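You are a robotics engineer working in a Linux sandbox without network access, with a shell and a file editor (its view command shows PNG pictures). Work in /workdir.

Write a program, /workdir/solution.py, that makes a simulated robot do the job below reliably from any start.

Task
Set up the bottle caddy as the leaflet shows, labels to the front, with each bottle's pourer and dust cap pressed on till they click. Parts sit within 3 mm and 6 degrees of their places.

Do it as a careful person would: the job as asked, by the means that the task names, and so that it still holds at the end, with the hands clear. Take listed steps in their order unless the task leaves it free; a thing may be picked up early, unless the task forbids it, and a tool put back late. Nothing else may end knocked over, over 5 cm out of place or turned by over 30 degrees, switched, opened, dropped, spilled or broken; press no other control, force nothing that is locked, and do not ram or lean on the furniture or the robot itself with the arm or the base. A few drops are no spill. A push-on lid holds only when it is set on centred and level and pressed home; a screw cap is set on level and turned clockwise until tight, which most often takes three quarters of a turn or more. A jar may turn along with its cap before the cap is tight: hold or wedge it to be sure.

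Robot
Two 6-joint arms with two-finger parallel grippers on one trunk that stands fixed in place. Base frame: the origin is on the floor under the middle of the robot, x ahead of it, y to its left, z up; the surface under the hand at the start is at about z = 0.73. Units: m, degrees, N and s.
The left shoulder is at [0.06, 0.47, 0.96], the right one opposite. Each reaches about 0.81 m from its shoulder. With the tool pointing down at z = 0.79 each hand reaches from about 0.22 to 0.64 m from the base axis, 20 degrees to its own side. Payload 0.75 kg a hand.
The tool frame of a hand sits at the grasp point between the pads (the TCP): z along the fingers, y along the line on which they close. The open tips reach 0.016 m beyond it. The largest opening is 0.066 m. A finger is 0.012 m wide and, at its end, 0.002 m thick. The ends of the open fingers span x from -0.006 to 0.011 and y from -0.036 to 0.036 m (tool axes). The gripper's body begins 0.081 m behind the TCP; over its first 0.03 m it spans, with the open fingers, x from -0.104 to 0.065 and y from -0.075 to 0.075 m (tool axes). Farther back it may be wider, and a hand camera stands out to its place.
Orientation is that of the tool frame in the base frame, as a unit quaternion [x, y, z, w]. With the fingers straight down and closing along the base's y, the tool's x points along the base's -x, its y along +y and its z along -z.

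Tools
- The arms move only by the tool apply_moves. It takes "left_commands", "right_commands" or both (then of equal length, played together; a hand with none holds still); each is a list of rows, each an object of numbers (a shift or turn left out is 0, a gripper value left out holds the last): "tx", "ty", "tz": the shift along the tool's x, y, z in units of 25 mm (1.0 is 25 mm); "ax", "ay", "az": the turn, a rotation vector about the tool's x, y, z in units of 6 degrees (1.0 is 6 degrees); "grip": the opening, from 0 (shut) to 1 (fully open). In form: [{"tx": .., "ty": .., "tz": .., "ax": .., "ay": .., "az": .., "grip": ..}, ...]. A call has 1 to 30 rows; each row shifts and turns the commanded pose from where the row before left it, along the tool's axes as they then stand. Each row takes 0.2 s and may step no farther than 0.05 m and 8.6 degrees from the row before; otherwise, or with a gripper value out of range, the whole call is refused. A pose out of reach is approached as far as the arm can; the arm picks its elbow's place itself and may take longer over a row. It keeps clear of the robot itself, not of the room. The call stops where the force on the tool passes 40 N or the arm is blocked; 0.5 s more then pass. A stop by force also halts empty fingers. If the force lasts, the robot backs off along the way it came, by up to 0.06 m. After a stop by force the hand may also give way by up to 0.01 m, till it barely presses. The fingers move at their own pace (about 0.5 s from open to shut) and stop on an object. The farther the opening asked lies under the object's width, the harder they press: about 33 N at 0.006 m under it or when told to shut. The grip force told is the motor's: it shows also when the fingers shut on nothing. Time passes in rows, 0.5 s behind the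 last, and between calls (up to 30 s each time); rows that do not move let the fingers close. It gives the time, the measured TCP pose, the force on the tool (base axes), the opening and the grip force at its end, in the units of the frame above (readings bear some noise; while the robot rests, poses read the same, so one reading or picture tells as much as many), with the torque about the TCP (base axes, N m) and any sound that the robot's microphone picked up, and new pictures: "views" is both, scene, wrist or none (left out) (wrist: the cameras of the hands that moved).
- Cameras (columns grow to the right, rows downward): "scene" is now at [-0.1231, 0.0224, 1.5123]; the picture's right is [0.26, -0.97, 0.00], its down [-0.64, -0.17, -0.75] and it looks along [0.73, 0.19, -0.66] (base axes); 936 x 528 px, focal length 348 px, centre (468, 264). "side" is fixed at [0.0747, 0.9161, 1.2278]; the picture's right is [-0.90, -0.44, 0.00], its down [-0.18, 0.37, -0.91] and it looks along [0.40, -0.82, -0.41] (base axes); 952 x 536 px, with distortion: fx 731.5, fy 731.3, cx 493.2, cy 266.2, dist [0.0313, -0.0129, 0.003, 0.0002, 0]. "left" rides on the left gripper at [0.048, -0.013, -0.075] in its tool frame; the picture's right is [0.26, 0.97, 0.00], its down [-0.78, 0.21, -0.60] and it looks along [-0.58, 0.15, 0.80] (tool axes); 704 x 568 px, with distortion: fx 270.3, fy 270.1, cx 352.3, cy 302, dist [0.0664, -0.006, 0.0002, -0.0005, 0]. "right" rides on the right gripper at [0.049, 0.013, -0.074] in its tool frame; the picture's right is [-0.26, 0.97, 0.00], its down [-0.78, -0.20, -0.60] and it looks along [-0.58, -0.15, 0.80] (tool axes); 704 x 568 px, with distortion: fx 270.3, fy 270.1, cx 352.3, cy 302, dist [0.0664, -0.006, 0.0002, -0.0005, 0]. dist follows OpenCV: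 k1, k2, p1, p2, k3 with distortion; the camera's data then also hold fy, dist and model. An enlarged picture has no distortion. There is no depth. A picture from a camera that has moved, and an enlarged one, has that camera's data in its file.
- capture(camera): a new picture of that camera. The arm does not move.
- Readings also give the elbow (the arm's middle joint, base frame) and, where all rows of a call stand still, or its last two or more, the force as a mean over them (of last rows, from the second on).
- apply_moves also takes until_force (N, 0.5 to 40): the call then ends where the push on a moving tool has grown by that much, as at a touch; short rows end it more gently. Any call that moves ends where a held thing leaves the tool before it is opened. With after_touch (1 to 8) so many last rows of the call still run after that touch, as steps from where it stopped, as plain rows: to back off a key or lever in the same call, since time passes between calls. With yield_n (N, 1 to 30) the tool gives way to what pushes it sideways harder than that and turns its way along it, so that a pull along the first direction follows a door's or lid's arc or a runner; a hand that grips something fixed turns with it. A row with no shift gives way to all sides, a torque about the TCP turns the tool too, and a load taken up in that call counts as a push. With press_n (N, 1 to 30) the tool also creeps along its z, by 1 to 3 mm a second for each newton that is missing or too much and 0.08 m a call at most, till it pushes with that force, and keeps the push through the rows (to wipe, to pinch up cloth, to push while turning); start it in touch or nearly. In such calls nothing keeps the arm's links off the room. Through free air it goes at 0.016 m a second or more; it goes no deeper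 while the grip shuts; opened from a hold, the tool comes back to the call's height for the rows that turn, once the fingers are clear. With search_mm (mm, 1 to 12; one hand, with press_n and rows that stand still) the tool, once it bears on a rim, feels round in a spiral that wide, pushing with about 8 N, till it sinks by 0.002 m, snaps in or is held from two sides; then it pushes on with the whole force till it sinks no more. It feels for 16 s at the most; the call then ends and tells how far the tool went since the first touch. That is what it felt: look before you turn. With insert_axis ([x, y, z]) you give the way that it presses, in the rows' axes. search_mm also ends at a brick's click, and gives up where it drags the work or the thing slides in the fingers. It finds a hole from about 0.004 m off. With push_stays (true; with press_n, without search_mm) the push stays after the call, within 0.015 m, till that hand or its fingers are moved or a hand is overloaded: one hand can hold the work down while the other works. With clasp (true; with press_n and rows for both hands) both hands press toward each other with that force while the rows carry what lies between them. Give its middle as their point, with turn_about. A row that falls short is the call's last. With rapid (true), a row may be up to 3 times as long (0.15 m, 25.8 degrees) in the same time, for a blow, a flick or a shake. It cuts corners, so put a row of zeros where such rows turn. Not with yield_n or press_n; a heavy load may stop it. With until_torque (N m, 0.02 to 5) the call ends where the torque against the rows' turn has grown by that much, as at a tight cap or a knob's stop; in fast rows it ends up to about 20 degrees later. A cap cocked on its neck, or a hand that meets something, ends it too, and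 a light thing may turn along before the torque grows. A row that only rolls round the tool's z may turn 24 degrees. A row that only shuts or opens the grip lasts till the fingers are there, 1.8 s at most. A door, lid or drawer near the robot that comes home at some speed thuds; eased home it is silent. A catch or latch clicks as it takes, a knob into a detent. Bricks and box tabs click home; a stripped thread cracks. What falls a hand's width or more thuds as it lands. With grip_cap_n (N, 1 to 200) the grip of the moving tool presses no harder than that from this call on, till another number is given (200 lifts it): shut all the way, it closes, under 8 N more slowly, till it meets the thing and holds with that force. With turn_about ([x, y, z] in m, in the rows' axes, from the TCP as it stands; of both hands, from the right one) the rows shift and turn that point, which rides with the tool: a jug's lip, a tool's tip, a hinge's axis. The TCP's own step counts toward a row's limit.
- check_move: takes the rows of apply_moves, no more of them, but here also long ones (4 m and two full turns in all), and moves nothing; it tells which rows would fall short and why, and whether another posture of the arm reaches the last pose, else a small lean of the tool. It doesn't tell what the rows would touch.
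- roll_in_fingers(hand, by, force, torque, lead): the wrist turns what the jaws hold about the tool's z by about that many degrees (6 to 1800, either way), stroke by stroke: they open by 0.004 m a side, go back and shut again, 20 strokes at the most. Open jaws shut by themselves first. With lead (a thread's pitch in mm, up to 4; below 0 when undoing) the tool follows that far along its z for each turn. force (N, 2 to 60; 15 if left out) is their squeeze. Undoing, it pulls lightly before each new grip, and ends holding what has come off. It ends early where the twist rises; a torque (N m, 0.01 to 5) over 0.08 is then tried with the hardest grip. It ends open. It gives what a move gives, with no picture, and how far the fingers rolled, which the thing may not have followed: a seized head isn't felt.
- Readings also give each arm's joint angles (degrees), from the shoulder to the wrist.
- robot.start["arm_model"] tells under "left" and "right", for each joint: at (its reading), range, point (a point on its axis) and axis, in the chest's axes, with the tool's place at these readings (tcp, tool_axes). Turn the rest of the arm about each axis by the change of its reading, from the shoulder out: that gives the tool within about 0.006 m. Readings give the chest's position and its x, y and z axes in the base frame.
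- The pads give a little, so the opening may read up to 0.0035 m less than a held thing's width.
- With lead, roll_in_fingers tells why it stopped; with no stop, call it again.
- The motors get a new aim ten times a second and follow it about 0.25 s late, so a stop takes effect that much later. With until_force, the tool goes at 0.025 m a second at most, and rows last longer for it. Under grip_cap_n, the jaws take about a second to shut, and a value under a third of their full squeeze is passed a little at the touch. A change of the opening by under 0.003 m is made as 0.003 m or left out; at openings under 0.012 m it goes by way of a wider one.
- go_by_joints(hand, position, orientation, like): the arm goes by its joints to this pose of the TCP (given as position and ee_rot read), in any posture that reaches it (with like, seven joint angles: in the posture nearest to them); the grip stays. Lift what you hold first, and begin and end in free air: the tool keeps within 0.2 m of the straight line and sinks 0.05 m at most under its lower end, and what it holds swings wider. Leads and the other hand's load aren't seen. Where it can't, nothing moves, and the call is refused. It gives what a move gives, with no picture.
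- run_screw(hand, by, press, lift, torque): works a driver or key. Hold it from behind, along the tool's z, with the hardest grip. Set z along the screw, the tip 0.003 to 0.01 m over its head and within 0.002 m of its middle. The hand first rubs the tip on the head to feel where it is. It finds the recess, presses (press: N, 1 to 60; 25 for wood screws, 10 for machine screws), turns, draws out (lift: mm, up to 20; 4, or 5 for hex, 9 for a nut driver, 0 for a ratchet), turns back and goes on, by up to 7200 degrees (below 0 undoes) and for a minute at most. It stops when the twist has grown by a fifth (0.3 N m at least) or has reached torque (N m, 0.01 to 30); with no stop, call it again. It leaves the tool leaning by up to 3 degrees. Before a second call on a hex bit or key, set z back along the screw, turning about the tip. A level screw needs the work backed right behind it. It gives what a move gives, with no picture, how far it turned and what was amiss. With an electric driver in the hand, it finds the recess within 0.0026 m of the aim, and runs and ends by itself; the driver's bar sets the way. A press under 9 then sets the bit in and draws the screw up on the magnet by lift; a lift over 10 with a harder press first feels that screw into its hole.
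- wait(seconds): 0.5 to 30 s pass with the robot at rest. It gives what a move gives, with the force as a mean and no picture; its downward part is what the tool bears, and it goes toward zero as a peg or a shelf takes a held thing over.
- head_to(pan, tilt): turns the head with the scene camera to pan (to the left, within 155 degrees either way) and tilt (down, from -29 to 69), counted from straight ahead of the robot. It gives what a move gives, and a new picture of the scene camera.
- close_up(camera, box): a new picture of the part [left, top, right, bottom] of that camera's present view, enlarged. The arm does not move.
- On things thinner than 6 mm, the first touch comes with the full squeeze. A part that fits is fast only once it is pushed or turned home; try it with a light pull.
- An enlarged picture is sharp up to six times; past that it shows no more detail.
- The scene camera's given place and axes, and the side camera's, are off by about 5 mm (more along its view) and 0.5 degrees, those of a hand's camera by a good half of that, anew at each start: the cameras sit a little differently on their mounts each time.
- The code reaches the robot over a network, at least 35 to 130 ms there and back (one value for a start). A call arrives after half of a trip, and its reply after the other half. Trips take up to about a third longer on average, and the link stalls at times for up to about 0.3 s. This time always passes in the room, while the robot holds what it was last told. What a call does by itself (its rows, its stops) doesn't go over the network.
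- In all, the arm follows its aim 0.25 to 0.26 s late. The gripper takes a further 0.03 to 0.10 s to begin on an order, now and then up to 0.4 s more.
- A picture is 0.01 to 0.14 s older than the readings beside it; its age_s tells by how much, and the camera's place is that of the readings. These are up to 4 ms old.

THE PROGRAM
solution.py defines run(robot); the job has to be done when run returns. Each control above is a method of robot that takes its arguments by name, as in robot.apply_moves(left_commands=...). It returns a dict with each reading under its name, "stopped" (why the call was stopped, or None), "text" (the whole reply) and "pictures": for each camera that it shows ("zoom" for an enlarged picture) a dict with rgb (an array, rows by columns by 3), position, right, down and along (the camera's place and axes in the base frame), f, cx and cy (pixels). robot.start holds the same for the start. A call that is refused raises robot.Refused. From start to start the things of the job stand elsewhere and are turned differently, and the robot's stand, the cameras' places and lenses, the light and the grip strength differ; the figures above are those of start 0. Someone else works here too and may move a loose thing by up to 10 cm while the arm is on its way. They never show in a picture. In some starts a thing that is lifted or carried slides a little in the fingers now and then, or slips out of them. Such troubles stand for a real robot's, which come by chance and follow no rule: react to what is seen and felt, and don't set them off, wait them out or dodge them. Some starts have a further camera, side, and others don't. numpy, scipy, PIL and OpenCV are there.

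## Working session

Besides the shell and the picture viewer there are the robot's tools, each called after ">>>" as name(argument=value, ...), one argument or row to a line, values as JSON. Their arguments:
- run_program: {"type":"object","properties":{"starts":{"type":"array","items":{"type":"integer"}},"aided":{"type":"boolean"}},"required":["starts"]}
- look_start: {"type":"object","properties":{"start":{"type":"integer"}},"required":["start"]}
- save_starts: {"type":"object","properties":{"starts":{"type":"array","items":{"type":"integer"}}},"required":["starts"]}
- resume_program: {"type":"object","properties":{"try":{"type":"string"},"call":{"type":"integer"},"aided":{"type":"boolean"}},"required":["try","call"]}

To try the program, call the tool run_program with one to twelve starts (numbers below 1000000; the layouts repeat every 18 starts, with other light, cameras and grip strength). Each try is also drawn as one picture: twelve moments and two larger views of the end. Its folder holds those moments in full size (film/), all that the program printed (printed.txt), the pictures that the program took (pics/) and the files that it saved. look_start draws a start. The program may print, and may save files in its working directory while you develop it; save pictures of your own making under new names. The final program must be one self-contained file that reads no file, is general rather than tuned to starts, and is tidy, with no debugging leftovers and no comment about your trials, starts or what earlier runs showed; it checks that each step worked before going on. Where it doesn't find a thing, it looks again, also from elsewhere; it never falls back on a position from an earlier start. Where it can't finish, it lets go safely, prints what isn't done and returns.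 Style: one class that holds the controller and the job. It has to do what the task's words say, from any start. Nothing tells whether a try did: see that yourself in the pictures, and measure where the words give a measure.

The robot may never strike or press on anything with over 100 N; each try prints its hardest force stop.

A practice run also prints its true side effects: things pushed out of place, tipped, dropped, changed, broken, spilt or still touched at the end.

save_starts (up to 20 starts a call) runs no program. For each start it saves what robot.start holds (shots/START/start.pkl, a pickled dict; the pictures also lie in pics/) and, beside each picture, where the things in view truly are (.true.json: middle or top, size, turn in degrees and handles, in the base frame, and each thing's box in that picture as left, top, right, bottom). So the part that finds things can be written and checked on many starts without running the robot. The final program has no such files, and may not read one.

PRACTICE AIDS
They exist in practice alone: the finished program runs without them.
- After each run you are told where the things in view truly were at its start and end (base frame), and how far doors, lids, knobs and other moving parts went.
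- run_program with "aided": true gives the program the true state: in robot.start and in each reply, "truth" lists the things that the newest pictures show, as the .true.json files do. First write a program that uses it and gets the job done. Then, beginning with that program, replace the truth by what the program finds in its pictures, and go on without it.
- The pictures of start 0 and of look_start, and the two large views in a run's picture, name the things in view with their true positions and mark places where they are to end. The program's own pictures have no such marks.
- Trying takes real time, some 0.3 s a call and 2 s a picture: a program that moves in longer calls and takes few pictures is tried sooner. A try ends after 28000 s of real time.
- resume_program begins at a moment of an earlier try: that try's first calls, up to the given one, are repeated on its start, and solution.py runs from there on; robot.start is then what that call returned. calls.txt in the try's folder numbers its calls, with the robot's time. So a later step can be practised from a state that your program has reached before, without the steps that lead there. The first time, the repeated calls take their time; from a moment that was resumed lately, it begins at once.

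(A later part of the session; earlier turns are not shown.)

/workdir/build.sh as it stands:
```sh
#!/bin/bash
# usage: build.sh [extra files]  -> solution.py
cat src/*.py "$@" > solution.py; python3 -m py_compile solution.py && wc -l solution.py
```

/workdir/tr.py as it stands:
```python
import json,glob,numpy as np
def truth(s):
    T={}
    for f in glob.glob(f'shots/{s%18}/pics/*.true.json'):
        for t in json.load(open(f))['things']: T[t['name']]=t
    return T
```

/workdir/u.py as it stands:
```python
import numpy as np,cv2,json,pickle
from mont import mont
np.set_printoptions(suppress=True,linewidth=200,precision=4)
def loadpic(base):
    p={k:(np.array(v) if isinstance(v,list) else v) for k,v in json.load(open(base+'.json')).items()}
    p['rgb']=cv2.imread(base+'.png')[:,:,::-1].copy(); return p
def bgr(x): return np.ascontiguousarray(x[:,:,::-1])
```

```bash
cd /workdir; awk '/def calibrate/{f=1} f' src/h_*.py | head -c 29000
```

```text
    def calibrate(self):
        """Looks at the table from many postures, learns from it how arms and cameras are off, and returns the views."""
        for hand in SIDES:
            self.swing(hand, posture(hand, PARK))
        self.cameras["scene"] = make_view(self.call("head_to", pan=0, tilt=50)["pictures"]["scene"], "scene", self.reply)
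        views = [self.look("scene", zone) for zone in SURVEY_ZONES]
        for hand in SIDES:
            for angles in CALIBRATION_POSTURES:
                self.travel(hand, posture(hand, angles), FIXTURES + UNEXPLORED)
                views.append(self.look(hand))
            self.park(hand, FIXTURES + UNEXPLORED)
        self.errors, _, agreeing = adjust_bundle(views)
        if min(agreeing["left"], agreeing["right"]) < 6 or not agreeing["scene"]:
            raise Setback("the cameras' views don't agree")
        views, table = list(map(self.aimed, views)), grid(np.linspace(0.25, 0.6, 15), np.linspace(-0.35, 0.35, 29), [TABLE])
        for camera, lens in self.cameras.items():
            lens.white = np.median(np.vstack([sample(view.rgb, project(view, table)[None])[0][in_sight(view, table, [])]
                                              for view in views if view.camera == camera]), axis=0) / WOOD
        self.level(list(map(self.aimed, views)))
        for hand, arm in self.arms.items():
            arm.target = arm.trimmed = self.joints(hand)
        return list(map(self.aimed, views))

    def level(self, views):
        """The views fix all heights but for a common offset; this takes that from the caddy, which stands on the table."""
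        shape = self.caddy.shape
        fits = [fit(views, shape, pose, resting_doubt(shape, pose, 6, 5), [])
                for poses in guesses(shape, colour_maps(views, []), self.floors(self.caddy)) for pose in poses]
        best = max(filter(None, fits), key=lambda found: found.match, default=None)
        if not best:
            raise Setback("the caddy isn't found")
        for error in (self.errors["scene"], *(self.errors[hand][SHIFT] for hand in SIDES)):
            error[2] -= best.pose[2, 3] - TABLE

    def floors(self, thing):
        """The heights at which a thing may rest, each with the cells where it may."""
        if not thing.base:
            return [(0, True)]
        holder, caddy = (footprint([] if under.pose is None else placed(under.shape.solids, under.pose))
                         for under in (self.holder, self.caddy))
        floors = [(8 * MM, holder), (0, ~holder & ~caddy & (AREA[..., 0] < 0.8)), (36 * MM, caddy), (24 * MM, holder | caddy)]
        return floors[thing.shape.kind != "pourer":]

    def find(self, thing, views):
        """Searches the views for a thing: on the seat where it was left, and wherever its colours are."""
        shape, screens = thing.shape, self.solids()
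        if thing.was_seated and thing.base.pose is not None:
            found = best_fit(views, shape, [self.seat(thing)], 1.5, screens)
            if found:
                return found.pose
        explained = self.solids(self.holder, self.caddy) if shape.kind in ("pourer", "cap") else screens
        model, bottles = self.plain_bottle if shape.kind == "bottle" else shape, []
        for poses in guesses(model, colour_maps(views, explained), self.floors(thing)):
            known = any(np.linalg.norm(carry(poses[0] - other.pose, shape.middle)[:2]) < 35 * MM for other in bottles)
            if known or not best_fit(views, model, poses, 6, screens, least=0.75):
                continue
            closer = views + self.close_looks(["scene"], (model, poses[0]))
            found, colour = best_fit(closer, model, poses, 6, screens, least=0.85), thing.colour
            if found and model is not shape:
                colour, found.pose = read_label(closer, found.pose, screens)
                bottles += [Record(pose=found.pose, match=found.match, colour=colour)] * int(found.merit > 1)
            found = found and colour == thing.colour and best_fit(closer, shape, look_alikes(shape, found.pose), 2, screens)
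            if found:
                return found.pose
        unread = max((other for other in bottles if not other.colour), key=lambda other: other.match, default=None)
        thing.unread = bool(unread)
        return unread and unread.pose

    def lookouts(self, sought, needed):
        """Where else to look: at the sides of bottles whose labels haven't been read, and down on the whole table."""
        for thing in filter(lambda thing: thing.unread, sought):
            pose = thing.pose
            for side in (-EY, EX, -EX):
                if thing.unread:
                    yield carry(pose, (65 * EZ + 23 * side) * MM), pose[:3, :3] @ side, 0.19
        for point in grid((0.58, 0.36), (0.35, 0.05, -0.25), [TABLE + 0.05]):
            if any(map(self.lost, needed)):
                yield point, EZ, 0.26

    def search(self, views, needed):
        """Finds the things whose places aren't known; as long as a needed one is missing, a hand looks from elsewhere."""
        unsure = any(map(self.lost, self.steps[0]))
        sought = [thing for thing in self.things if self.lost(thing) or thing.unread and unsure]
        for lookout in itertools.chain([None], self.lookouts(sought, needed)):
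            if lookout:
                obstacles = self.obstacles() + UNEXPLORED[:1 if self.leaflet.pose is not None else 2]
                screens = self.solids(*(thing for thing in self.things if thing.unread))
                options = [option for hand in SIDES if not self.arms[hand].held
                           for option in vantages(self.cameras[hand], *lookout, screens, obstacles)]
                if not options:
                    continue
                _, hand, q = max(options, key=lambda option: option[0])
                self.grip(hand, WIDEST)
                self.travel(hand, q, obstacles)
                views = views + [self.look(hand)]
                self.park(hand, obstacles)
            for thing in sought:
                if thing.unread:
                    thing.pose, thing.last_pose, thing.unread = None, None, False
            for thing in filter(self.lost, self.things):
                self.note(thing, self.find(thing, views))

    def survey(self, needed):
        """Checks with the scene camera that all things still are where they were, and searches for those that aren't."""
        for hand in SIDES:
            self.park(hand, self.obstacles())
        views, needed = [self.look("scene", zone) for zone in SURVEY_ZONES], list(needed)
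        for thing in [thing for thing in self.things if thing.pose is not None]:
            if thing.pose is not None:
                found = fit(views, thing.shape, thing.pose, resting_doubt(thing.shape, thing.pose, 1.5), self.solids(thing))
                if found and found.sight > 0.5 and found.merit < STILL_THERE:
                    self.note(thing, None)
            needed.append(thing)
        views, self.clues = views + self.clues, []
        self.search(views, needed)

    def confirm(self, hand, thing, views, shift_mm):
        """Measures anew where a thing is that the hand has come up to, unless the hand hides it."""
        shape, screens = thing.shape, self.solids(thing)
        if all(edges.share < 0.15 for edges in outlines(views, shape, thing.pose, screens)):
            return
        poses = look_alikes(shape, thing.pose) if thing.base else [thing.pose]
        found = best_fit(views, shape, poses, shift_mm, screens, least=STILL_THERE, sight=0.1)
        aside = best_fit(views, shape, poses, 9, screens)
        if aside and (not found or aside.match > found.match + 0.1):
            found = aside
        if found and shape.kind == "bottle":
            colour, labelled = read_label(views, found.pose, screens)
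            if colour and (colour != thing.colour or labelled[:3, 1] @ found.pose[:3, 1] < 0.5):
                found = None
        self.note(thing, found and found.pose)
        if not found:
            self.clues = [self.look(hand)]
            raise Setback(f"the {thing.name} isn't where it was")

    # ------------------------------------------------------------ handling parts

    def holding(self, thing):
        """The hand that holds the thing, if one does."""
        return next((hand for hand, arm in self.arms.items() if arm.held and arm.held.thing is thing), None)

    def lost(self, thing):
        return thing.pose is None and not self.holding(thing)

    def check_grip(self, hand):
        arm = self.arms[hand]
        if arm.held and self.gap(hand) < arm.held.grasp.width - 6 * MM:
            name, arm.held, arm.load = arm.held.thing.name, None, 0.0
            raise Setback(f"the {name} isn't in the fingers")

    def check_hold(self, hand, views):
        """Measures how the part sits in the fingers: as it was taken or last seen, or slid along and turned about the pads."""
        self.check_grip(hand)
        held, tool = self.arms[hand].held, self.tool(hand)
        fits = []
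        for pose, (shift, pitch, roll, odds) in itertools.product(np.unique([tool @ held.taken, tool @ held.pose], axis=0), HOLDS):
            to_origin = lever(pose[:3, 3] - carry(tool, held.grasp.pads))
            doubt = spread((shift, 0.4, shift), (0.4, pitch, 0.4), tool[:3, :3]) + spread(0, (0, 0, roll), pose[:3, :3])
            found = fit(views, held.shape, pose, to_origin @ doubt @ to_origin.T, self.solids(held.thing))
            if found and abs(carry(inverse(tool) @ found.pose, held.grasp.point)[1]) < 2.5 * MM:
                plainly_turned = ramp(np.linalg.norm(difference(found.pose, pose)[3:]), 10 * DEG, 14 * DEG)
                fits.append((found.match + odds * (1 - 0.6 * plainly_turned), found.pose))
        if fits:
            held.pose = inverse(tool) @ max(fits, key=lambda entry: entry[0])[1]

    def pick(self, thing, goals, skip):
        """Takes a part with a grip that leads on to one of the goals. Returns where to bring it next."""
        shape, legs = thing.shape, list(transfers(thing.shape, thing.pose, goals, self.obstacles(thing)))
        if not legs:
            raise Setback(f"no grip brings the {thing.name} to its place")
        leg, planned = legs[min(skip, len(legs) - 1)], squared(shape, thing.pose)
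        hand, arm, grasp = leg.hand, self.arms[leg.hand], leg.grasp
        self.grip(hand, grasp.opening)
        self.travel(hand, joints_for(hand, shifted(planned @ leg.grip, grasp.up)), self.obstacles())
        self.confirm(hand, thing, self.close_looks([hand, "scene"], (shape, thing.pose)), 3)
        take, change = squared(shape, thing.pose) @ leg.grip, difference(squared(shape, thing.pose), planned)
        if np.linalg.norm(change[:3]) > 8 * MM or np.linalg.norm(change[3:]) > 15 * DEG:
            raise Setback(f"the {thing.name} needs another grip")
        self.descend(hand, take, grasp.pads, 0.7 * MM)
        self.grip(hand, 0)
        if abs(self.gap(hand) + 1.3 * MM - grasp.width) > 3.5 * MM:
            raise Setback(f"the fingers missed the {thing.name}")
        seat = inverse(self.tool(hand)) @ squared(shape, thing.pose)
        seat = shifted(seat, -carry(seat, grasp.point)[1] * EY)
        arm.held = Record(thing=thing, shape=shape, grasp=grasp, pose=seat, taken=seat)
        arm.load = 2.0 if shape.kind == "bottle" else 0.0
        self.note(thing, None)
        thing.last_pose, thing.clicked, thing.was_seated, thing.unread = None, False, False, False
        self.slide(hand, shifted(take, grasp.up), 4 * MM)
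        self.check_grip(hand)
        return leg.stop

    def bring(self, hand, stops):
        """Carries the held part to hover over one of the stops. Returns that stop and the tool's pose for it."""
        arm = self.arms[hand]
        for stop, tool in ways_down(hand, arm.held, stops, arm.target, self.obstacles()):
            goal = joints_for(hand, shifted(tool, arm.held.grasp.up))
            if self.route(hand, goal, self.obstacles()) is not None:
                self.travel(hand, goal, self.obstacles())
                return stop, tool
        raise Setback(f"the {arm.held.thing.name} can't be brought there as it is held")

    def line_up(self, hand, stops=None):
        """Hovers with the held part over its seat, or over one of the stops, as both are seen to be from there."""
        held = self.arms[hand].held
        thing, base = held.thing, held.thing.base
        for _ in range(4):
            stop, tool = self.bring(hand, stops or [self.seat(thing)])
            planned = tool @ held.pose
            subjects = [(held.shape, self.tool(hand) @ held.pose)] + ([] if stops else [(base.shape, base.pose)])
            views = self.close_looks([hand, "scene"], *subjects)
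            self.check_hold(hand, views)
            if not stops:
                self.confirm(hand, base, views, 1.5)
                planned = self.seat(thing) @ inverse(stop) @ planned
            change = difference(planned @ inverse(held.pose), tool)
            if np.linalg.norm(change[:3]) < 5 * MM and np.linalg.norm(change[3:]) < 4 * DEG:
                return planned
        raise Setback(f"the {thing.name} doesn't keep still in the fingers")

    def height(self, hand, pose):
        """How far the held part is above this pose."""
        self.check_grip(hand)
        return (self.tool(hand) @ self.arms[hand].held.pose)[2, 3] - pose[2, 3]

    def land(self, hand, pose, aim, height):
        """Lowers the held part until it is within this height of the pose, or bears on something; aim is the tool's pose there."""
        for beyond in np.arange(0, 8, 2.5) * MM:
            self.slide(hand, shifted(aim, -beyond * EZ), 2.5 * MM)
            if self.height(hand, pose) < height:
                return

    def wiggle(self, hand, pose, height):
        """Circles with a part that has caught on something, and twists a square one, until it sinks under this height.

        Tells whether it did."""
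        arm, held = self.arms[hand], self.arms[hand].held
        tool, trim = tool_pose(hand, arm.target), arm.trim.copy()
        for count, offset in enumerate(rings((1.5, 0), (2.5, 0), (3.5, 0), count=7) * MM):
            if self.height(hand, pose) < height:
                return True
            twist = about(EZ, held.shape.turns * np.sin(count * np.pi / 2) * (2 + count / 4) * DEG)
            twisted = joints_for(hand, tool @ held.pose @ frame(axes=twist) @ inverse(held.pose))
            arm.trim = trim + twisted - arm.target + self.correction(hand, held.pose[:3, 3], offset, 1)
            self.follow(hand, [arm.target])
        arm.trim = trim
        return False

    def enter(self, hand, pose):
        """Lowers the held part into its seat, feeling around where it catches on the rim."""
        held = self.arms[hand].held
        tip, entry = held.pose[:3, 3], held.shape.entry
        above = (entry + 4 * MM) * EZ
        for offset in np.vstack([np.zeros(3), 2 * MM * spokes(3, held.thing.setbacks / 2)]):
            aim = self.descend(hand, shifted(pose @ inverse(held.pose), above + offset), tip, 0.5 * MM)
            for depth in np.arange(3, 16, 3) * MM:
                self.settle(hand, shifted(aim, -depth * EZ), tip, 0.3 * MM, 2.5 * MM, tries=1)
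            if self.wiggle(hand, pose, entry - 7 * MM):
                break
        else:
            raise Setback(f"the {held.thing.name} doesn't enter its seat")
        loose = 0 if held.thing.base is self.caddy else 4 * MM
        self.land(hand, pose, shifted(aim, -above), loose + 1 * MM)
        if not self.wiggle(hand, pose, loose + 3.5 * MM):
            raise Setback(f"the {held.thing.name} sticks above its seat")

    def ease_off(self, hand):
        """Takes the aim back to where the arm stands, so that it no longer presses on anything."""
        arm, q = self.arms[hand], self.joints(hand)
        arm.target, arm.trimmed, arm.trim, arm.trend = q, q, np.zeros(6), np.zeros(6)
        self.drive(hand, np.linspace(arm.aim, q, 4)[1:])

    def press(self, hand, point):
        """Pushes straight down, harder and harder, until there is a click. Tells whether there was one."""
        q, start, trim = self.joints(hand), carry(self.tool(hand), point), np.zeros(6)
        for force in np.arange(12, 39, 2.0):
            if "snap" in self.heard:
                break
            self.drive(hand, [q + trim + weight_torques(hand, q, force, 0) / STIFFNESS])
            miss = start - carry(self.tool(hand), point)
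            if miss[2] > 8 * MM or np.linalg.norm(miss[:2]) > 6 * MM or np.linalg.norm(self.reply[f"{hand}_force"]) > 37:
                break
            trim += 0.7 * self.correction(hand, point, miss * (1, 1, 0), 1)
        return "snap" in self.heard

    def let_go(self, hand):
        """Opens the fingers and rises clear of the part."""
        arm = self.arms[hand]
        grasp, arm.load = arm.held.grasp, 0.0
        self.ease_off(hand)
        tool, arm.held = self.tool(hand), None
        self.grip(hand, grasp.opening)
        self.slide(hand, shifted(tool, grasp.up))

    def set_down(self, hand, stops):
        """Leaves the held part on the table."""
        held = self.arms[hand].held
        pose = self.line_up(hand, stops)
        aim = self.descend(hand, shifted(pose @ inverse(held.pose), 5 * MM * EZ), held.grasp.pads, 1.2 * MM)
        self.land(hand, pose, shifted(aim, -5 * MM * EZ), -1.5 * MM)
        self.note(held.thing, pose)
        self.let_go(hand)
        self.confirm(hand, held.thing, self.close_looks([hand, "scene"], (held.shape, pose)), 3)

    def insert(self, hand):
        """Puts the held part on its seat; a pourer or a cap is pressed on in the same grip."""
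        thing, pose = self.arms[hand].held.thing, self.line_up(hand)
        self.heard = ""
        self.enter(hand, pose)
        clicked = thing.base is not self.caddy and self.press(hand, self.arms[hand].held.grasp.pads)
        self.note(thing, self.seat(thing))
        self.let_go(hand)
        thing.clicked, thing.was_seated = clicked and "pop" not in self.heard, True
        self.inspect(hand, thing)

    def inspect(self, hand, thing):
        """Looks whether a part is on its seat."""
        views = self.close_looks([hand, "scene"], (thing.shape, thing.pose), (thing.base.shape, thing.base.pose))
        self.confirm(hand, thing.base, views, 1.5)
        self.confirm(hand, thing, views, 1.5)

    def press_home(self, thing):
        """Presses a pourer or cap that sits loosely on its seat with the fingertips: on the collar, or on the top."""
        grasp, seat = thing.shape.grasps[0], self.seat(thing)
        gap, top = (14 * MM, 35 * MM) if thing.shape.kind == "pourer" else (0, 24 * MM)
        tilts = np.arange(-54, 55, 6)[:, None] * DEG
        axes, tips = tool_axes(HEADINGS, tilts), (16 * EZ + (2.5 + 5 * np.sign(tilts)) * EX) * MM
        tools = frame(carry(seat, top * EZ) - np.einsum("thij,tj->thi", axes, tips), axes)
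        costs = np.array([tool_costs(hand, grasp, tools, self.obstacles(thing)) for hand in SIDES])
        if not np.isfinite(costs.min()):
            raise Setback(f"no hand gets at the {thing.name} to press it")
        side, tilt, heading = np.unravel_index(costs.argmin(), costs.shape)
        hand, tool = list(SIDES)[side], tools[tilt, heading]
        self.grip(hand, grasp.opening)
        self.travel(hand, joints_for(hand, shifted(tool, grasp.up)), self.obstacles())
        self.inspect(hand, thing)
        tool = shifted(tool, thing.pose[:3, 3] - seat[:3, 3])
        aim = self.descend(hand, shifted(tool, 5 * MM * EZ), tips[tilt], 0.6 * MM)
        self.grip(hand, gap)
        self.heard = ""
        self.slide(hand, shifted(aim, -7 * MM * EZ), 2 * MM)
        thing.clicked = self.press(hand, tips[tilt])
        self.ease_off(hand)
        self.slide(hand, shifted(tool, 6 * MM * EZ))
        self.grip(hand, grasp.opening)
        self.slide(hand, shifted(tool, grasp.up))
        self.inspect(hand, thing)
        if not thing.clicked:
            raise Setback(f"the {thing.name} didn't click")

    def back_off(self):
        """After a setback: frees empty fingers, and lifts the hands straight out of whatever they are close to."""
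        for hand, arm in self.arms.items():
            with contextlib.suppress(Setback):
                self.check_grip(hand)
            with contextlib.suppress(Setback):
                if not arm.held and self.reply[f"{hand}_grasp_force"] > 3:
                    self.grip(hand, self.gap(hand) + 16 * MM)
                if abs(arm.target - posture(hand, PARK)).max() > 5 * DEG:
                    self.slide(hand, tool_pose(hand, raised(hand, arm.target, self.tool(hand)[2, 3] + 45 * MM, 0)))

    # ------------------------------------------------------------ the steps

    def move(self, thing, goals=None, skip=0):
        """Brings a part one leg nearer to its seat, or to one of the goals."""
        seat = self.seat(thing)
        stop = seat if self.holding(thing) else self.pick(thing, goals or [seat], skip)
        hand = self.holding(thing)
        arm = self.arms[hand]
        if not ways_down(hand, arm.held, [stop], arm.target, self.obstacles()) or stop is seat and goals:
            self.put_aside(hand)
        elif stop is seat:
            self.insert(hand)
        else:
            self.set_down(hand, [stop])

    def put_aside(self, hand):
        """Leaves the held part on any free spot of the table."""
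        self.set_down(hand, [stop for stop, _ in relay_stops(self.arms[hand].held.shape, True, self.obstacles())])

    def done(self, thing):
        return thing.seated and (thing.base is self.caddy or thing.clicked)

    def shut_in(self):
        """The parts that can be taken now, but no longer once the bottles stand in the caddy with all that goes on them."""
        towers = [part for bottle in self.steps[0] for part in placed(TOWER + bottle.shape.solids, self.seat(bottle))]
        return [thing for step in self.steps[1:] for thing in step if thing.pose is not None and not thing.seated
                and grasp_costs(thing.shape, thing.pose, self.obstacles(thing, *self.steps[0]) + towers).min()
                > grasp_costs(thing.shape, thing.pose, self.obstacles(thing)).min() + RELAY_COST]

    def advance(self, thing):
        """Does the next thing that a part needs."""
        for hand, arm in self.arms.items():
            if arm.held and (arm.held.thing is not thing or thing.setbacks % 3 == 2):
                return self.put_aside(hand)
        if thing.shape.kind == "bottle" and not thing.setbacks:
            for other in self.shut_in():
                return self.move(other, [frame(spot) for spot in free_spots(self.obstacles())])
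        if thing.unread:
            return self.move(thing, [frame(spot, about(EZ, -55 * DEG)) for spot in free_spots(self.obstacles())])
        return self.press_home(thing) if thing.seated else self.move(thing, skip=3 * (thing.setbacks // 2))

    def next_part(self):
        """The part to see to next: of the first step that isn't complete, and one that hasn't been given up."""
        for step in self.steps:
            due = [thing for thing in step if not self.done(thing)]
            if due:
                def rank(thing):
                    return thing.setbacks // 2, self.seat(thing)[1, 3] * (1 if thing.base is self.caddy else -1)

                return min((thing for thing in due if thing.setbacks < MOST_SETBACKS and thing.base.pose is not None),
                           key=rank, default=None)
        return None

    def work(self):
        self.search(self.calibrate(), self.things)
        thing = self.caddy
        for _ in range(MOST_ROUNDS):
            try:
                self.survey([self.caddy, thing])
                thing = self.next_part()
                if not thing:
                    return
                if thing.pose is None and not self.holding(thing):
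                    raise Setback(f"the {thing.name} isn't found")
                self.advance(thing)
            except Setback as setback:
                print(f"Trying again: {setback}.")
                thing.setbacks += 1
                self.back_off()

    def run(self):
        try:
            self.work()
        except Setback as setback:
            print(f"Giving up: {setback}.")
        for hand, arm in self.arms.items():
            with contextlib.suppress(Setback):
                if arm.held:
                    self.put_aside(hand)
                self.park(hand, self.obstacles())
        undone = [thing.name for step in self.steps for thing in step if not self.done(thing)]
        print(f"Not done: {', '.join(undone)}." if undone else "The caddy is set up.")


def run(robot):
    CaddyJob(robot).run()
```

```bash
cd /workdir; awk '/def calibrate/{f=1} f' src/h_*.py | tail -c +29001; cat S.py; cat ed.py; cat py
```

```text
import glob
from u import *
for _f in sorted(glob.glob('/workdir/src/*.py')): exec(compile(open(_f).read(),_f,'exec'))
def loadlog(run):
    L=pickle.load(open(run+'/log.pkl','rb'))
    V=[]
    for e in L:
        if e['pic'] is None: continue
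        v=make_view(e['pic'],'scene' if e['tag'].startswith('scene') else e['h'],e['r']); v.tag=e['tag']; v.r=e['r']; V.append(v)
    return V
def showerr(e):
    for h in SIDES: print(' ',h,'z',np.round(e[h][ZEROS]/DEG,2),'shift',np.round(e[h][SHIFT]/MM,1),'mount',np.round(e[h][MOUNT][:3]/MM,1),np.round(e[h][MOUNT][3:]/DEG,2))
    print('  scene',np.round(e['scene'][:3]/MM,1),np.round(e['scene'][3:]/DEG,2))
U6=np.r_[[MM]*3,[DEG]*3]
def calibrated(run):
    V=loadlog(run); e,P=pickle.load(open(run+'/err.pkl','rb'))
    for v in V: v.pose=camera_pose(v,e[v.camera])
    return V,e,P
def rectify(v,pose,o,a,b,ra,rb,s=3,grid=20,lines=True):
    A,B=np.meshgrid(np.arange(ra[0],ra[1],1/s),np.arange(rb[0],rb[1],1/s*np.sign(rb[1]-rb[0])))
    P=carry(pose,(np.array(o)+A[...,None]*np.array(a)+B[...,None]*np.array(b))*MM)
    im=cv2.remap(bgr(v.rgb),project(v,P).astype(np.float32),None,cv2.INTER_CUBIC); im=(255*(im/255)**.65).astype(np.uint8); ov=im.copy()
    for x in range(-400,400,grid):
        X=int((x-ra[0])*s); Y=int((x-rb[0])*s*np.sign(rb[1]-rb[0]))
        cv2.line(ov,(X,0),(X,9999 if lines else 8),(0,255,0)); cv2.line(ov,(0,Y),(9999 if lines else 8,Y),(0,255,0))
        for i in(im,ov): cv2.putText(i,str(x),(X+1,12),0,.35,(255,255,0)); cv2.putText(i,str(x),(1,Y-1),0,.35,(255,255,0))
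    return cv2.addWeighted(im,.7,ov,.3,0)
import tr
def tpose(t):
    return frame([*t['centre'][:2],t['foot_top_z'][0]],about(EZ,t['yaw']*DEG))
def draw(v,shape,pose,screens=(),im=None,col=(0,255,0)):
    im=bgr(v.rgb) if im is None else im
    for p in outline(v,shape,pose,screens).pixels: cv2.circle(im,(int(p[0]*16),int(p[1]*16)),9,col,-1,cv2.LINE_AA,4)
    return im
def gauged(s):
    V,e,P=calibrated(f'runs/007_start{s}'); T=tr.truth(s); G=tpose(T['bottle caddy'])@inverse(pickle.load(open(f'runs/007_start{s}/caddy.pkl','rb')))
    for v in V: v.pose=G@v.pose
    return V,T,carry(G,P)
def sideview(v,p,r,z,s,grid,lines=True):
    d=unit((v.pose[:3,3]-p)*[1,1,0]); return rectify(v,frame(p),[0,0,0],np.cross(EZ,d),EZ,(-r,r),z,s,grid,lines)
RUNS={int(p.split('start')[1])%18:p for p in sorted(glob.glob('/workdir/runs/00[89]_start*'))}
def load(l,cal=True):
    D=pickle.load(open(RUNS[l]+'/data.pkl','rb')); V=[Record(**d) for d in D['V']]
    for v in V: v.rgb=cv2.imdecode(v.rgb,1)
    if cal:
        e,P,n=pickle.load(open(RUNS[l]+'/err.pkl','rb'))
        j=Record(errors=e,cameras={c:Record(white=np.full(3,170.)) for c in e})
        for v in V: CaddyJob.aimed(j,v)
        return V,D['T'],e,P,D['log']
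    return V,D['T']
def draw(v,shape,pose,screens=[],im=None,col=(0,255,0),k=1):
    im=cv2.resize(bgr(v.rgb),None,fx=k,fy=k,interpolation=cv2.INTER_CUBIC) if im is None else im
    o=outline(v,shape,pose,screens)
    for p in ((o.pixels+.5)*k-.5 if o else []): cv2.circle(im,(int(p[0]*16),int(p[1]*16)),9,col,-1,cv2.LINE_AA,4)
    return im
def crop(v,shape,pose,screens=[],size=240,grow=1.35,dots=True):
    p=project(v,carry(pose,shape.corners)); c=(p.min(0)+p.max(0))/2; k=size/(np.ptp(p,axis=0).max()*grow)
    im=cv2.warpAffine(bgr(v.rgb),np.c_[np.eye(2)*k,size/2-k*c],(size,size),flags=cv2.INTER_CUBIC); im=(255*(im/255)**.7).astype(np.uint8)
    o=outline(v,shape,pose,screens)
    for p in ((o.pixels-c)*k+size/2 if o and dots else []): cv2.circle(im,(int(p[0]*16),int(p[1]*16)),7,(255,255,0),-1,cv2.LINE_AA,4)
    return im
NAMES={'caddy':'bottle caddy','holder':'pourer holder','leaflet':'leaflet','green bottle':'square vermouth bottle','red bottle':'square red bitter bottle','yellow bottle':'square pimento dram bottle','large measure':'large thimble measure','small measure':'small thimble measure',**{c+' pourer':c+' pourer' for c in('green','red','yellow')},**{c+' cap':c+' dust cap' for c in('green','red','yellow')}}
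COL=dict(green=GREEN,red=RED,yellow=YELLOW)
SH={'caddy':caddy_shape(),'holder':holder_shape(),'leaflet':leaflet_shape(),'large measure':measure_shape(17.5,40),'small measure':measure_shape(14.5,31)}
for c,k in COL.items(): SH.update({c+' bottle':bottle_shape(k),c+' pourer':pourer_shape(k),c+' cap':cap_shape(k)})
def truepose(T,n):
    t=T[NAMES[n]]
    if n=='leaflet': return tpose(t)@frame([0,-.1,0])
    if t['tilt']>45: return frame(t['centre'],about(EZ,t['yaw']*DEG)@about(EY,t['tilt']*DEG))@frame(-SH[n].middle)
    return tpose(t)
def balance(V):
    pts=grid(np.linspace(.25,.6,15),np.linspace(-.35,.35,29),[TABLE])
    for c in('scene','left','right'):
        vs=[v for v in V if v.camera==c]
        w=np.median(np.vstack([sample(v.rgb,project(v,pts)[None])[0][in_sight(v,pts,[])] for v in vs]),axis=0)/WOOD
        for v in vs: v.white=w
def G(l):
    V,T,e,P,log=load(l); balance(V); g=pickle.load(open(RUNS[l]+'/gauge.pkl','rb'))
    for v in V: v.pose=g@v.pose; v.screens=placed(v.screens,g)
    return V,{n:truepose(T,n) for n in NAMES if NAMES[n] in T},carry(g,P)
def others(TP,n): return [s for k in TP if k!=n for s in placed(SH[k].solids,TP[k])]
def data(run):
    D=pickle.load(open(glob.glob(f'/workdir/runs/{run}*')[0]+'/data.pkl','rb')); D['V']=[Record(**d) for d in D['V']]
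    for v in D['V']:
        v.rgb=cv2.imdecode(v.rgb,1); CaddyJob.aimed(Record(errors=D['errors'],cameras={v.camera:v}),v)
    return Record(**D)
class R_:
    def __init__(s,run):
        s.__dict__.update(pickle.load(open(glob.glob(f'/workdir/runs/{run}')[0]+'/data.pkl','rb'))); s.c={}
    def view(s,i):
        if i not in s.c:
            v=Record(**s.V[i]); v.rgb=cv2.imdecode(v.rgb,1); s.c[i]=CaddyJob.aimed(Record(errors=s.errors,cameras={c:Record(**d) for c,d in s.cameras.items()}),v)
        return s.c[i]
    def fit(s,k):
        f=Record(**s.fits[k]); f.V=[s.view(i) for i in f.views]; f.shape=SH.get(f.name) or bottle_shape(); f.screens=others(f.things,f.name); f.r=f.r and Record(**f.r); return f
    def show(s,*ks,size=380,cols=4,most=2,grow=1.3,dots=True):
        ims=[]
        for k in ks:
            f=s.fit(k); p=f.r.pose if f.r else f.expected
            ims+=[crop(v,f.shape,p,f.screens,size,grow,dots) for v in (f.V if len(f.V)<=most else [e.view for e in outlines(f.V,f.shape,p,f.screens,most)])]
        mont(ims,cols,1,'v/a.png')
def sub(f,*pairs):
    f='/workdir/'+(f if '/' in f or f.endswith('.py') else __import__('glob').glob(f'src/{f}*.py',root_dir='/workdir')[0]); s=open(f).read()
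    for a,b in zip(pairs[::2],pairs[1::2]):
        assert s.count(a)==1,(f,s.count(a),a); s=s.replace(a,b)
    open(f,'w').write(s)
def between(f,a,b,new):
    f='/workdir/'+__import__('glob').glob(f'src/{f}*.py',root_dir='/workdir')[0]; s=open(f).read()
    assert s.count(a)==1,(f,s.count(a),a); i=s.index(a); j=s.index(b,i+1) if b else len(s)
    open(f,'w').write(s[:i]+new+s[j:])
#!/bin/bash
OMP_NUM_THREADS=1 OPENBLAS_NUM_THREADS=1 PYTHONPATH=/workdir:$PYTHONPATH exec python3 "$@"
```

```bash
cd /workdir; cp -r src src_old2; ./build.sh; grep -n "open(\|pickle\|truth" solution.py
```

```text
1758 solution.py
```

>>> run_program(
  starts=[200,201],
)

```text
start 200: the program ran to its end; ended at 1253 s after 760 calls; force stops 0; side effects: none; picture: runs/018_start200/film.png
truly, at the start (base frame, m): bottle caddy middle [0.549, -0.055, 0.748], turned -68.0 degrees; square vermouth bottle middle [0.587, 0.252, 0.794], turned -117.0 degrees; square red bitter bottle middle [0.486, 0.176, 0.794], turned 99.0 degrees; square pimento dram bottle middle [0.565, 0.169, 0.794], turned -118.0 degrees; large thimble measure middle [0.656, 0.255, 0.75], turned -115.0 degrees; small thimble measure middle [0.289, 0.092, 0.745], turned -111.0 degrees; green pourer middle [0.53, -0.275, 0.774], turned -93.0 degrees; green dust cap middle [0.731, -0.325, 0.742], turned -70.0 degrees; red pourer middle [0.59, -0.278, 0.774], turned -93.0 degrees; red dust cap middle [0.429, -0.362, 0.737], turned -92.0 degrees; yellow pourer middle [0.47, -0.272, 0.774], turned -93.0 degrees; yellow dust cap middle [0.498, -0.341, 0.742], turned -96.0 degrees; pourer holder middle [0.53, -0.275, 0.742], turned -93.0 degrees
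truly, at the end (base frame, m): bottle caddy middle [0.549, -0.055, 0.748], turned -68.0 degrees; square vermouth bottle middle [0.511, 0.043, 0.804], turned -68.0 degrees; square red bitter bottle middle [0.537, -0.023, 0.804], turned -69.0 degrees; square pimento dram bottle middle [0.563, -0.087, 0.804], turned -68.0 degrees; large thimble measure middle [0.6, -0.136, 0.774], turned 27.0 degrees; small thimble measure middle [0.586, -0.187, 0.769], turned -174.0 degrees; green pourer middle [0.511, 0.043, 0.884], turned -51.0 degrees; green dust cap middle [0.511, 0.043, 0.916], turned -53.0 degrees; red pourer middle [0.537, -0.023, 0.884], turned -116.0 degrees; red dust cap middle [0.537, -0.023, 0.916], turned 172.0 degrees; yellow pourer middle [0.563, -0.087, 0.884], turned -131.0 degrees; yellow dust cap middle [0.563, -0.087, 0.916], turned -132.0 degrees; green mailer left inner wall middle [0.305, -0.773, 0.731], turned to 0.0 degrees (shut 90.0, open 0.0); cherry pick middle [0.445, 0.489, 0.753], turned -90.0 degrees; green mailer left wall top middle [0.305, -0.803, 0.731], turned to 0.0 degrees (shut 90.0, open 0.0); garnish rest middle [0.445, 0.465, 0.743], turned -90.0 degrees
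truly, parts that move: green mailer left inner wall turns from 90 (shut) to 0 (open) degrees: 0 at the start, 0 to 0 on the way, 0 at the end; green mailer left wall top turns from 90 (shut) to 0 (open) degrees: 0 at the start, 0 to 0 on the way, 0 at the end; green mailer left front ear turns from 90 (shut) to 0 (open) degrees: -0 at the start, -0 to -0 on the way, -0 at the end; green mailer left outer wall turns from 90 (shut) to 0 (open) degrees: -0 at the start, -0 to -0 on the way, -0 at the end
The caddy is set up.

start 201: the program ran to its end; ended at 1111 s after 653 calls; force stops 0; side effects: none; picture: runs/018_start201/film.png
truly, at the start (base frame, m): bottle caddy middle [0.513, 0.041, 0.748], turned -94.0 degrees; square vermouth bottle middle [0.51, 0.391, 0.794], turned -129.0 degrees; square red bitter bottle middle [0.489, 0.292, 0.794], turned -96.0 degrees; square pimento dram bottle middle [0.58, 0.308, 0.794], turned -111.0 degrees; large thimble measure middle [0.339, 0.146, 0.75], turned 175.0 degrees; small thimble measure middle [0.391, -0.05, 0.745], turned -131.0 degrees; green pourer middle [0.483, -0.166, 0.774], turned -88.0 degrees; green dust cap middle [0.63, -0.219, 0.737], turned -169.0 degrees; red pourer middle [0.543, -0.164, 0.774], turned -88.0 degrees; red dust cap middle [0.354, -0.213, 0.742], turned -107.0 degrees; yellow pourer middle [0.423, -0.168, 0.774], turned -88.0 degrees; yellow dust cap middle [0.47, -0.251, 0.737], turned 106.0 degrees; pourer holder middle [0.483, -0.166, 0.742], turned -88.0 degrees
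truly, at the end (base frame, m): bottle caddy middle [0.513, 0.041, 0.748], turned -94.0 degrees; square vermouth bottle middle [0.521, 0.145, 0.804], turned -94.0 degrees; square red bitter bottle middle [0.516, 0.076, 0.804], turned -94.0 degrees; square pimento dram bottle middle [0.511, 0.005, 0.804], turned -94.0 degrees; large thimble measure middle [0.523, -0.055, 0.774], turned 175.0 degrees; small thimble measure middle [0.489, -0.094, 0.769], turned -134.0 degrees; green pourer middle [0.521, 0.145, 0.884], turned -16.0 degrees; green dust cap middle [0.521, 0.145, 0.916], turned -143.0 degrees; red pourer middle [0.516, 0.076, 0.884], turned -7.0 degrees; red dust cap middle [0.516, 0.076, 0.916], turned -61.0 degrees; yellow pourer middle [0.511, 0.005, 0.884], turned -176.0 degrees; yellow dust cap middle [0.511, 0.005, 0.916], turned -73.0 degrees; green mailer left inner wall middle [0.255, -0.673, 0.731], turned to 0.0 degrees (shut 90.0, open 0.0); green mailer left wall top middle [0.255, -0.703, 0.731], turned to 0.0 degrees (shut 90.0, open 0.0); cherry pick middle [0.395, 0.589, 0.753], turned -90.0 degrees; green mailer left outer wall middle [0.255, -0.734, 0.731], turned to -0.0 degrees (shut 90.0, open 0.0)
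truly, parts that move: green mailer left inner wall turns from 90 (shut) to 0 (open) degrees: 0 at the start, 0 to 0 on the way, 0 at the end; green mailer left wall top turns from 90 (shut) to 0 (open) degrees: 0 at the start, 0 to 0 on the way, 0 at the end; green mailer left outer wall turns from 90 (shut) to 0 (open) degrees: -0 at the start, -0 to -0 on the way, -0 at the end; green mailer left front ear turns from 90 (shut) to 0 (open) degrees: -0 at the start, -0 to -0 on the way, -0 at the end
The caddy is set up.
```

View /workdir/runs/018_start200/film.png

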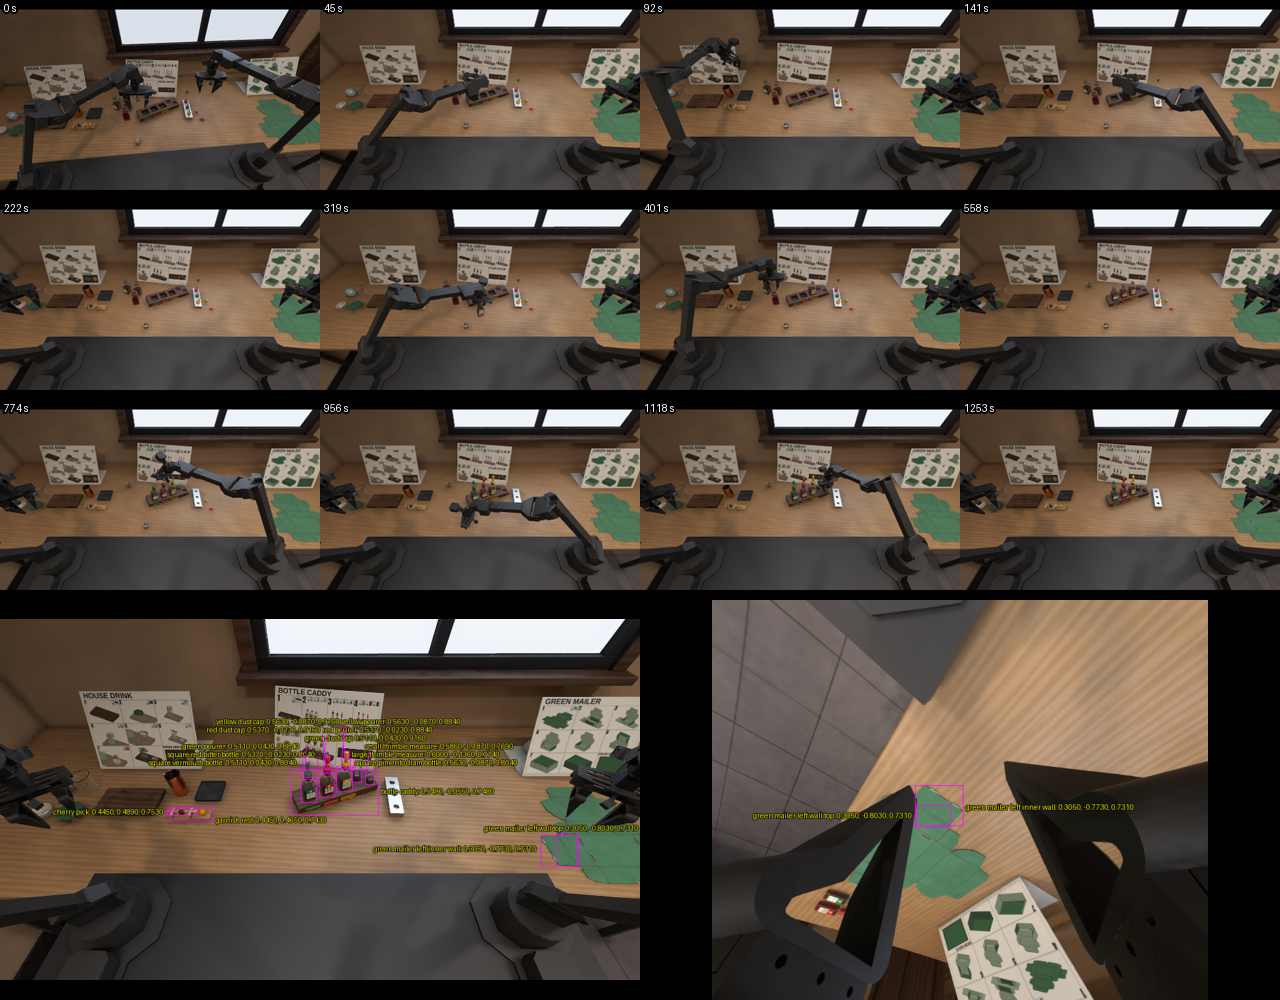

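```bash
cd /workdir; ls runs/018_start200 runs/018_start200/film; ls -la runs/017_start14*/data.pkl runs/016_start136/data.pkl; cat exp/mock.py
```

```text
runs/018_start200:
calls.txt
film
film.png
pics
printed.txt
solution.py

runs/018_start200/film:
00_0s.png
01_45s.png
02_92s.png
03_141s.png
04_222s.png
05_319s.png
06_401s.png
07_558s.png
08_774s.png
09_956s.png
10_1118s.png
11_1253s.png
-rw-r--r-- 1 agent agent 22714738 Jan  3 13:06 runs/016_start136/data.pkl
-rw-r--r-- 1 agent agent 17423118 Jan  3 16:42 runs/017_start142/data.pkl
-rw-r--r-- 1 agent agent 17313935 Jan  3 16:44 runs/017_start143/data.pkl
-rw-r--r-- 1 agent agent 23903380 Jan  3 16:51 runs/017_start144/data.pkl
-rw-r--r-- 1 agent agent 35888456 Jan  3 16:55 runs/017_start145/data.pkl
-rw-r--r-- 1 agent agent 18905548 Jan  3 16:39 runs/017_start147/data.pkl
-rw-r--r-- 1 agent agent 34810529 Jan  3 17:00 runs/017_start148/data.pkl
-rw-r--r-- 1 agent agent 30568152 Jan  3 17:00 runs/017_start149/data.pkl
# kinematic mock: no pictures; fit/find answer from a toy world. usage: mock.py layouts seed faultrate
from S import *
import sys,os,time
import S
W=Record()
def fit(views,shape,expected,doubt,screens):
    t=next(t for t in W.j.things if t.shape is shape); p=W.pose(t.name); d=np.linalg.norm(carry(p,shape.middle)-carry(expected,shape.middle))
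    ok=d<14*MM and p[:3,2]@expected[:3,2]>.8
    if ok and not shape.turns: p=frame(p[:3,3],Rotation.align_vectors([p[:3,2]],[expected[:3,2]])[0].as_matrix()@expected[:3,:3])
    return Record(pose=p if ok else expected,doubt=doubt,sight=1,match=.8 if ok else .2,tint=.9,merit=1.7 if ok else .4)
S.fit=fit; S.outlines=lambda *a:[Record(share=1)]; S.read_label=lambda v,p,s:(None,p)
exec(compile(open('exp/dev.py').read(),'exp/dev.py','exec'),vars(S))
class Mock:
    class Refused(Exception): pass
    def __init__(s,l,seed,rate):
        s.start=pickle.load(open('/workdir/shots/0/start.pkl','rb')); s.rng=np.random.default_rng([l,seed]); s.rate=rate; s.t=0
        T=pickle.load(open(RUNS[l]+'/data.pkl','rb'))['T']; s.P={n:(None,truepose(T,n)) for n in NAMES}; s.snapped=set()
        s.cmd={h:read_pose(s.start,h) for h in SIDES}; s.at=dict(s.cmd); s.gap={h:WIDEST for h in SIDES}; s.width={}; W.pose=s.pose; s.events=[]
    def pose(s,n):
        if n in SIDES: return s.at[n]
        b,p=s.P[n]; return p if b is None else s.pose(b)@p
    def held(s,h): return next((t for t in W.j.things if s.P[t.name][0]==h),None)
    def fault(s,k,name):
        if s.rng.random()<s.rate*k: s.events.append(name); S.say('** FAULT',name); return True
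    def put(s,t,near,fallen):
        ob=[o for u in W.j.things if u is not t and s.P[u.name][0] is None for o in placed(u.shape.solids,s.pose(u.name))]
        for i in range(300):
            a=about(EZ,s.rng.uniform(0,7))@about(EY,np.pi/2) if fallen else about(EZ,s.rng.uniform(-.3,.3))@s.pose(t.name)[:3,:3]
            p=resting(t.shape,np.r_[near[:2]+s.rng.uniform(-1,1,2)*(.06+i*3e-4),TABLE],a); c=carry(p,np.vstack([t.shape.corners*k+t.shape.middle*(1-k) for k in np.linspace(0,1,9)]))
            if p[0,3]>.25 and min((np.c_[c,np.ones(len(c))]@o.planes.T).max(1).min() for o in ob)>12*MM: s.P[t.name]=(None,p); return
    def out(s,heard='',stopped=None):
        o=dict(time_s=s.t,heard=heard,stopped=stopped)
        for h in SIDES: o.update({h+'_position':s.at[h][:3,3],h+'_ee_rot':Rotation.from_matrix(s.at[h][:3,:3]).as_quat(),h+'_force':[0,0,0.],h+'_finger_gap':s.gap[h],h+'_grasp_force':33. if s.held(h) or s.gap[h]==0 else 0.})
        return o
    def rest(s,h):
        q=joints_for(h,s.cmd[h]); t=s.held(h); s.at[h]=tool_pose(h,q+SAG[0]+SAG[1]*weight_torques(h,q,0)+weight_torques(h,q,2.*bool(t and t.shape.kind=='bottle'),0)/STIFFNESS-W.j.arms[h].trend*(FRICTION[0]+FRICTION[1]*abs(weight_torques(h,q,0))))
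    def go_by_joints(s,hand,position,orientation,like):
        s.cmd[hand]=frame(position,Rotation.from_quat(orientation).as_matrix()); W.j.arms[hand].trend*=0; s.rest(hand); return s.out()
    def wait(s,seconds): return s.out()
    def apply_moves(s,**a):
        (k,rows),=[(k,r) for k,r in a.items() if k.endswith('commands')]; h=k[:-9]; heard=''; assert 1<=len(rows)<=30; s.t+=.2*len(rows)+.6; before=s.at[h]
        for r in rows:
            v=np.array([r.get(x,0) for x in('tx','ty','tz','ax','ay','az')])*np.repeat([25*MM,6*DEG],3); assert np.linalg.norm(v[:3])<=.05 and np.linalg.norm(v[3:])<=8.6*DEG
            s.cmd[h]=s.cmd[h]@nudged(np.eye(4),v)
        s.rest(h); t=s.held(h); far=np.linalg.norm(s.at[h][:3,3]-before[:3,3])>.1
        if t:
            p=s.pose(t.name); seat=s.pose(t.base.name)@t.seat; over=np.linalg.norm(p[:2,3]-seat[:2,3])<4*MM and p[2,2]>.95
            loose=0 if t.base.name=='caddy' or t.name in s.snapped else 2*MM
            deep=seat[2,3]+loose-p[2,3] if over else TABLE-carry(p,t.shape.corners)[:,2].min()
            if deep>0: s.at[h]=shifted(s.at[h],deep*EZ)
        pr=[f for f in map(sys._getframe,range(7)) if f.f_code.co_name=='press']
        if pr:
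            s.at[h]=before; u=t or min((u for u in W.j.things if u.base and u.base.name!='caddy' and s.P[u.name][0]==u.base.name),key=lambda u:np.linalg.norm(s.pose(u.name)[:3,3]-s.at[h][:3,3]))
            if pr[0].f_locals['force']>17 and u.name not in s.snapped and u.name not in s.width: s.snapped.add(u.name); heard='snap'
        if 'grip' in rows[-1]:
            g=rows[-1]['grip']*WIDEST
            if t and g>s.gap[h]+2*MM:
                p=s.pose(t.name); s.width.pop(t.name,0)
                if over and p[2,3]-seat[2,3]<8*MM: s.P[t.name]=(t.base.name,t.seat)
                else:
                    if carry(p,t.shape.corners)[:,2].min()>TABLE+5*MM: s.events.append('RELEASED-HIGH '+t.name)
                    s.P[t.name]=(None,p)
                t=None
            elif not t:
                t,s.gr=next(((u,G) for u in W.j.things if u.base for G in u.shape.grasps if g<G.width and np.linalg.norm(carry(s.pose(u.name),G.point)-carry(s.at[h],G.pads))<7*MM and (abs(s.pose(u.name)[:3,2]@s.at[h][:3,1])>.7)==(len(G.tools)==2)),(None,None))
                if t:
                    s.P[t.name]=(h,inverse(s.at[h])@s.pose(t.name))
                    if t.base.name!='caddy' and s.fault(2,'no snap '+t.name): s.width[t.name]=1
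            s.gap[h]=s.gr.width-1.2*MM if t else g
        elif far and W.j.caddy.pose is not None:
            if t and s.fault(1,'drop '+t.name): s.put(t,s.at[h][:3,3],t.shape.kind!='bottle' or s.rng.random()<.5); s.gap[h]=0; return s.out('thud','the held thing left the tool')
            if t and s.fault(2,'slide '+t.name): c=frame(s.gr.pads); s.P[t.name]=(h,nudged(c,np.array([0,0,3*MM,0,8*DEG,0]))@inverse(c)@s.P[t.name][1])
            if s.fault(.2,'stop'): s.cmd[h]=shifted(s.cmd[h],3*MM*EZ); return s.out('','force')
            u=min((u for u in W.j.things[1:] if s.P[u.name][0] is None and 'pourer' not in u.name and u.name!='holder'),key=lambda u:np.linalg.norm(s.pose(u.name)[:2,3]-s.at[h][:2,3]))
            if s.fault(.5,'move '+u.name): s.put(u,s.pose(u.name)[:3,3],False)
        return s.out(heard)
class M(S.J):
    def look(s,c,*a): S.D.V=[{}]; return Record(id=0,camera=c)
    def calibrate(s):
        for h in SIDES: s.swing(h,posture(h,PARK))
        return []
    def find(s,t,views): return W.pose(t.name)
for l in eval(sys.argv[1]):
    S.D.lines=[]; S.D.n=0; t0=time.time(); m=Mock(l,int(sys.argv[2]),float(sys.argv[3])); j=W.j=S.D.job=M(S.Spy(m)); S.print=lambda *a:S.say('PRINT',*a)
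    try: j.run()
    except Exception: import traceback; print(traceback.format_exc()[-500:]); break
    open(f'/tmp/mock{l}.txt','w').write('\n'.join(S.D.lines)+'\n')
    bad=[t.name for t in j.things if t.base and (m.P[t.name][0]!=t.base.name or t.base.name!='caddy' and t.name not in m.snapped)]
    sb=[x.split('SETBACK')[1] for x in S.D.lines if 'SETBACK' in x]
    print(l,'OK' if not bad else f'BAD {len(bad)}',S.D.n,'calls',len(sb),'setbacks',*([m.events[:8],list(dict.fromkeys(sb))[-3:]] if bad or any('HIGH' in e for e in m.events) else [len(m.events),'faults']),round(time.time()-t0),'s',flush=True)
```

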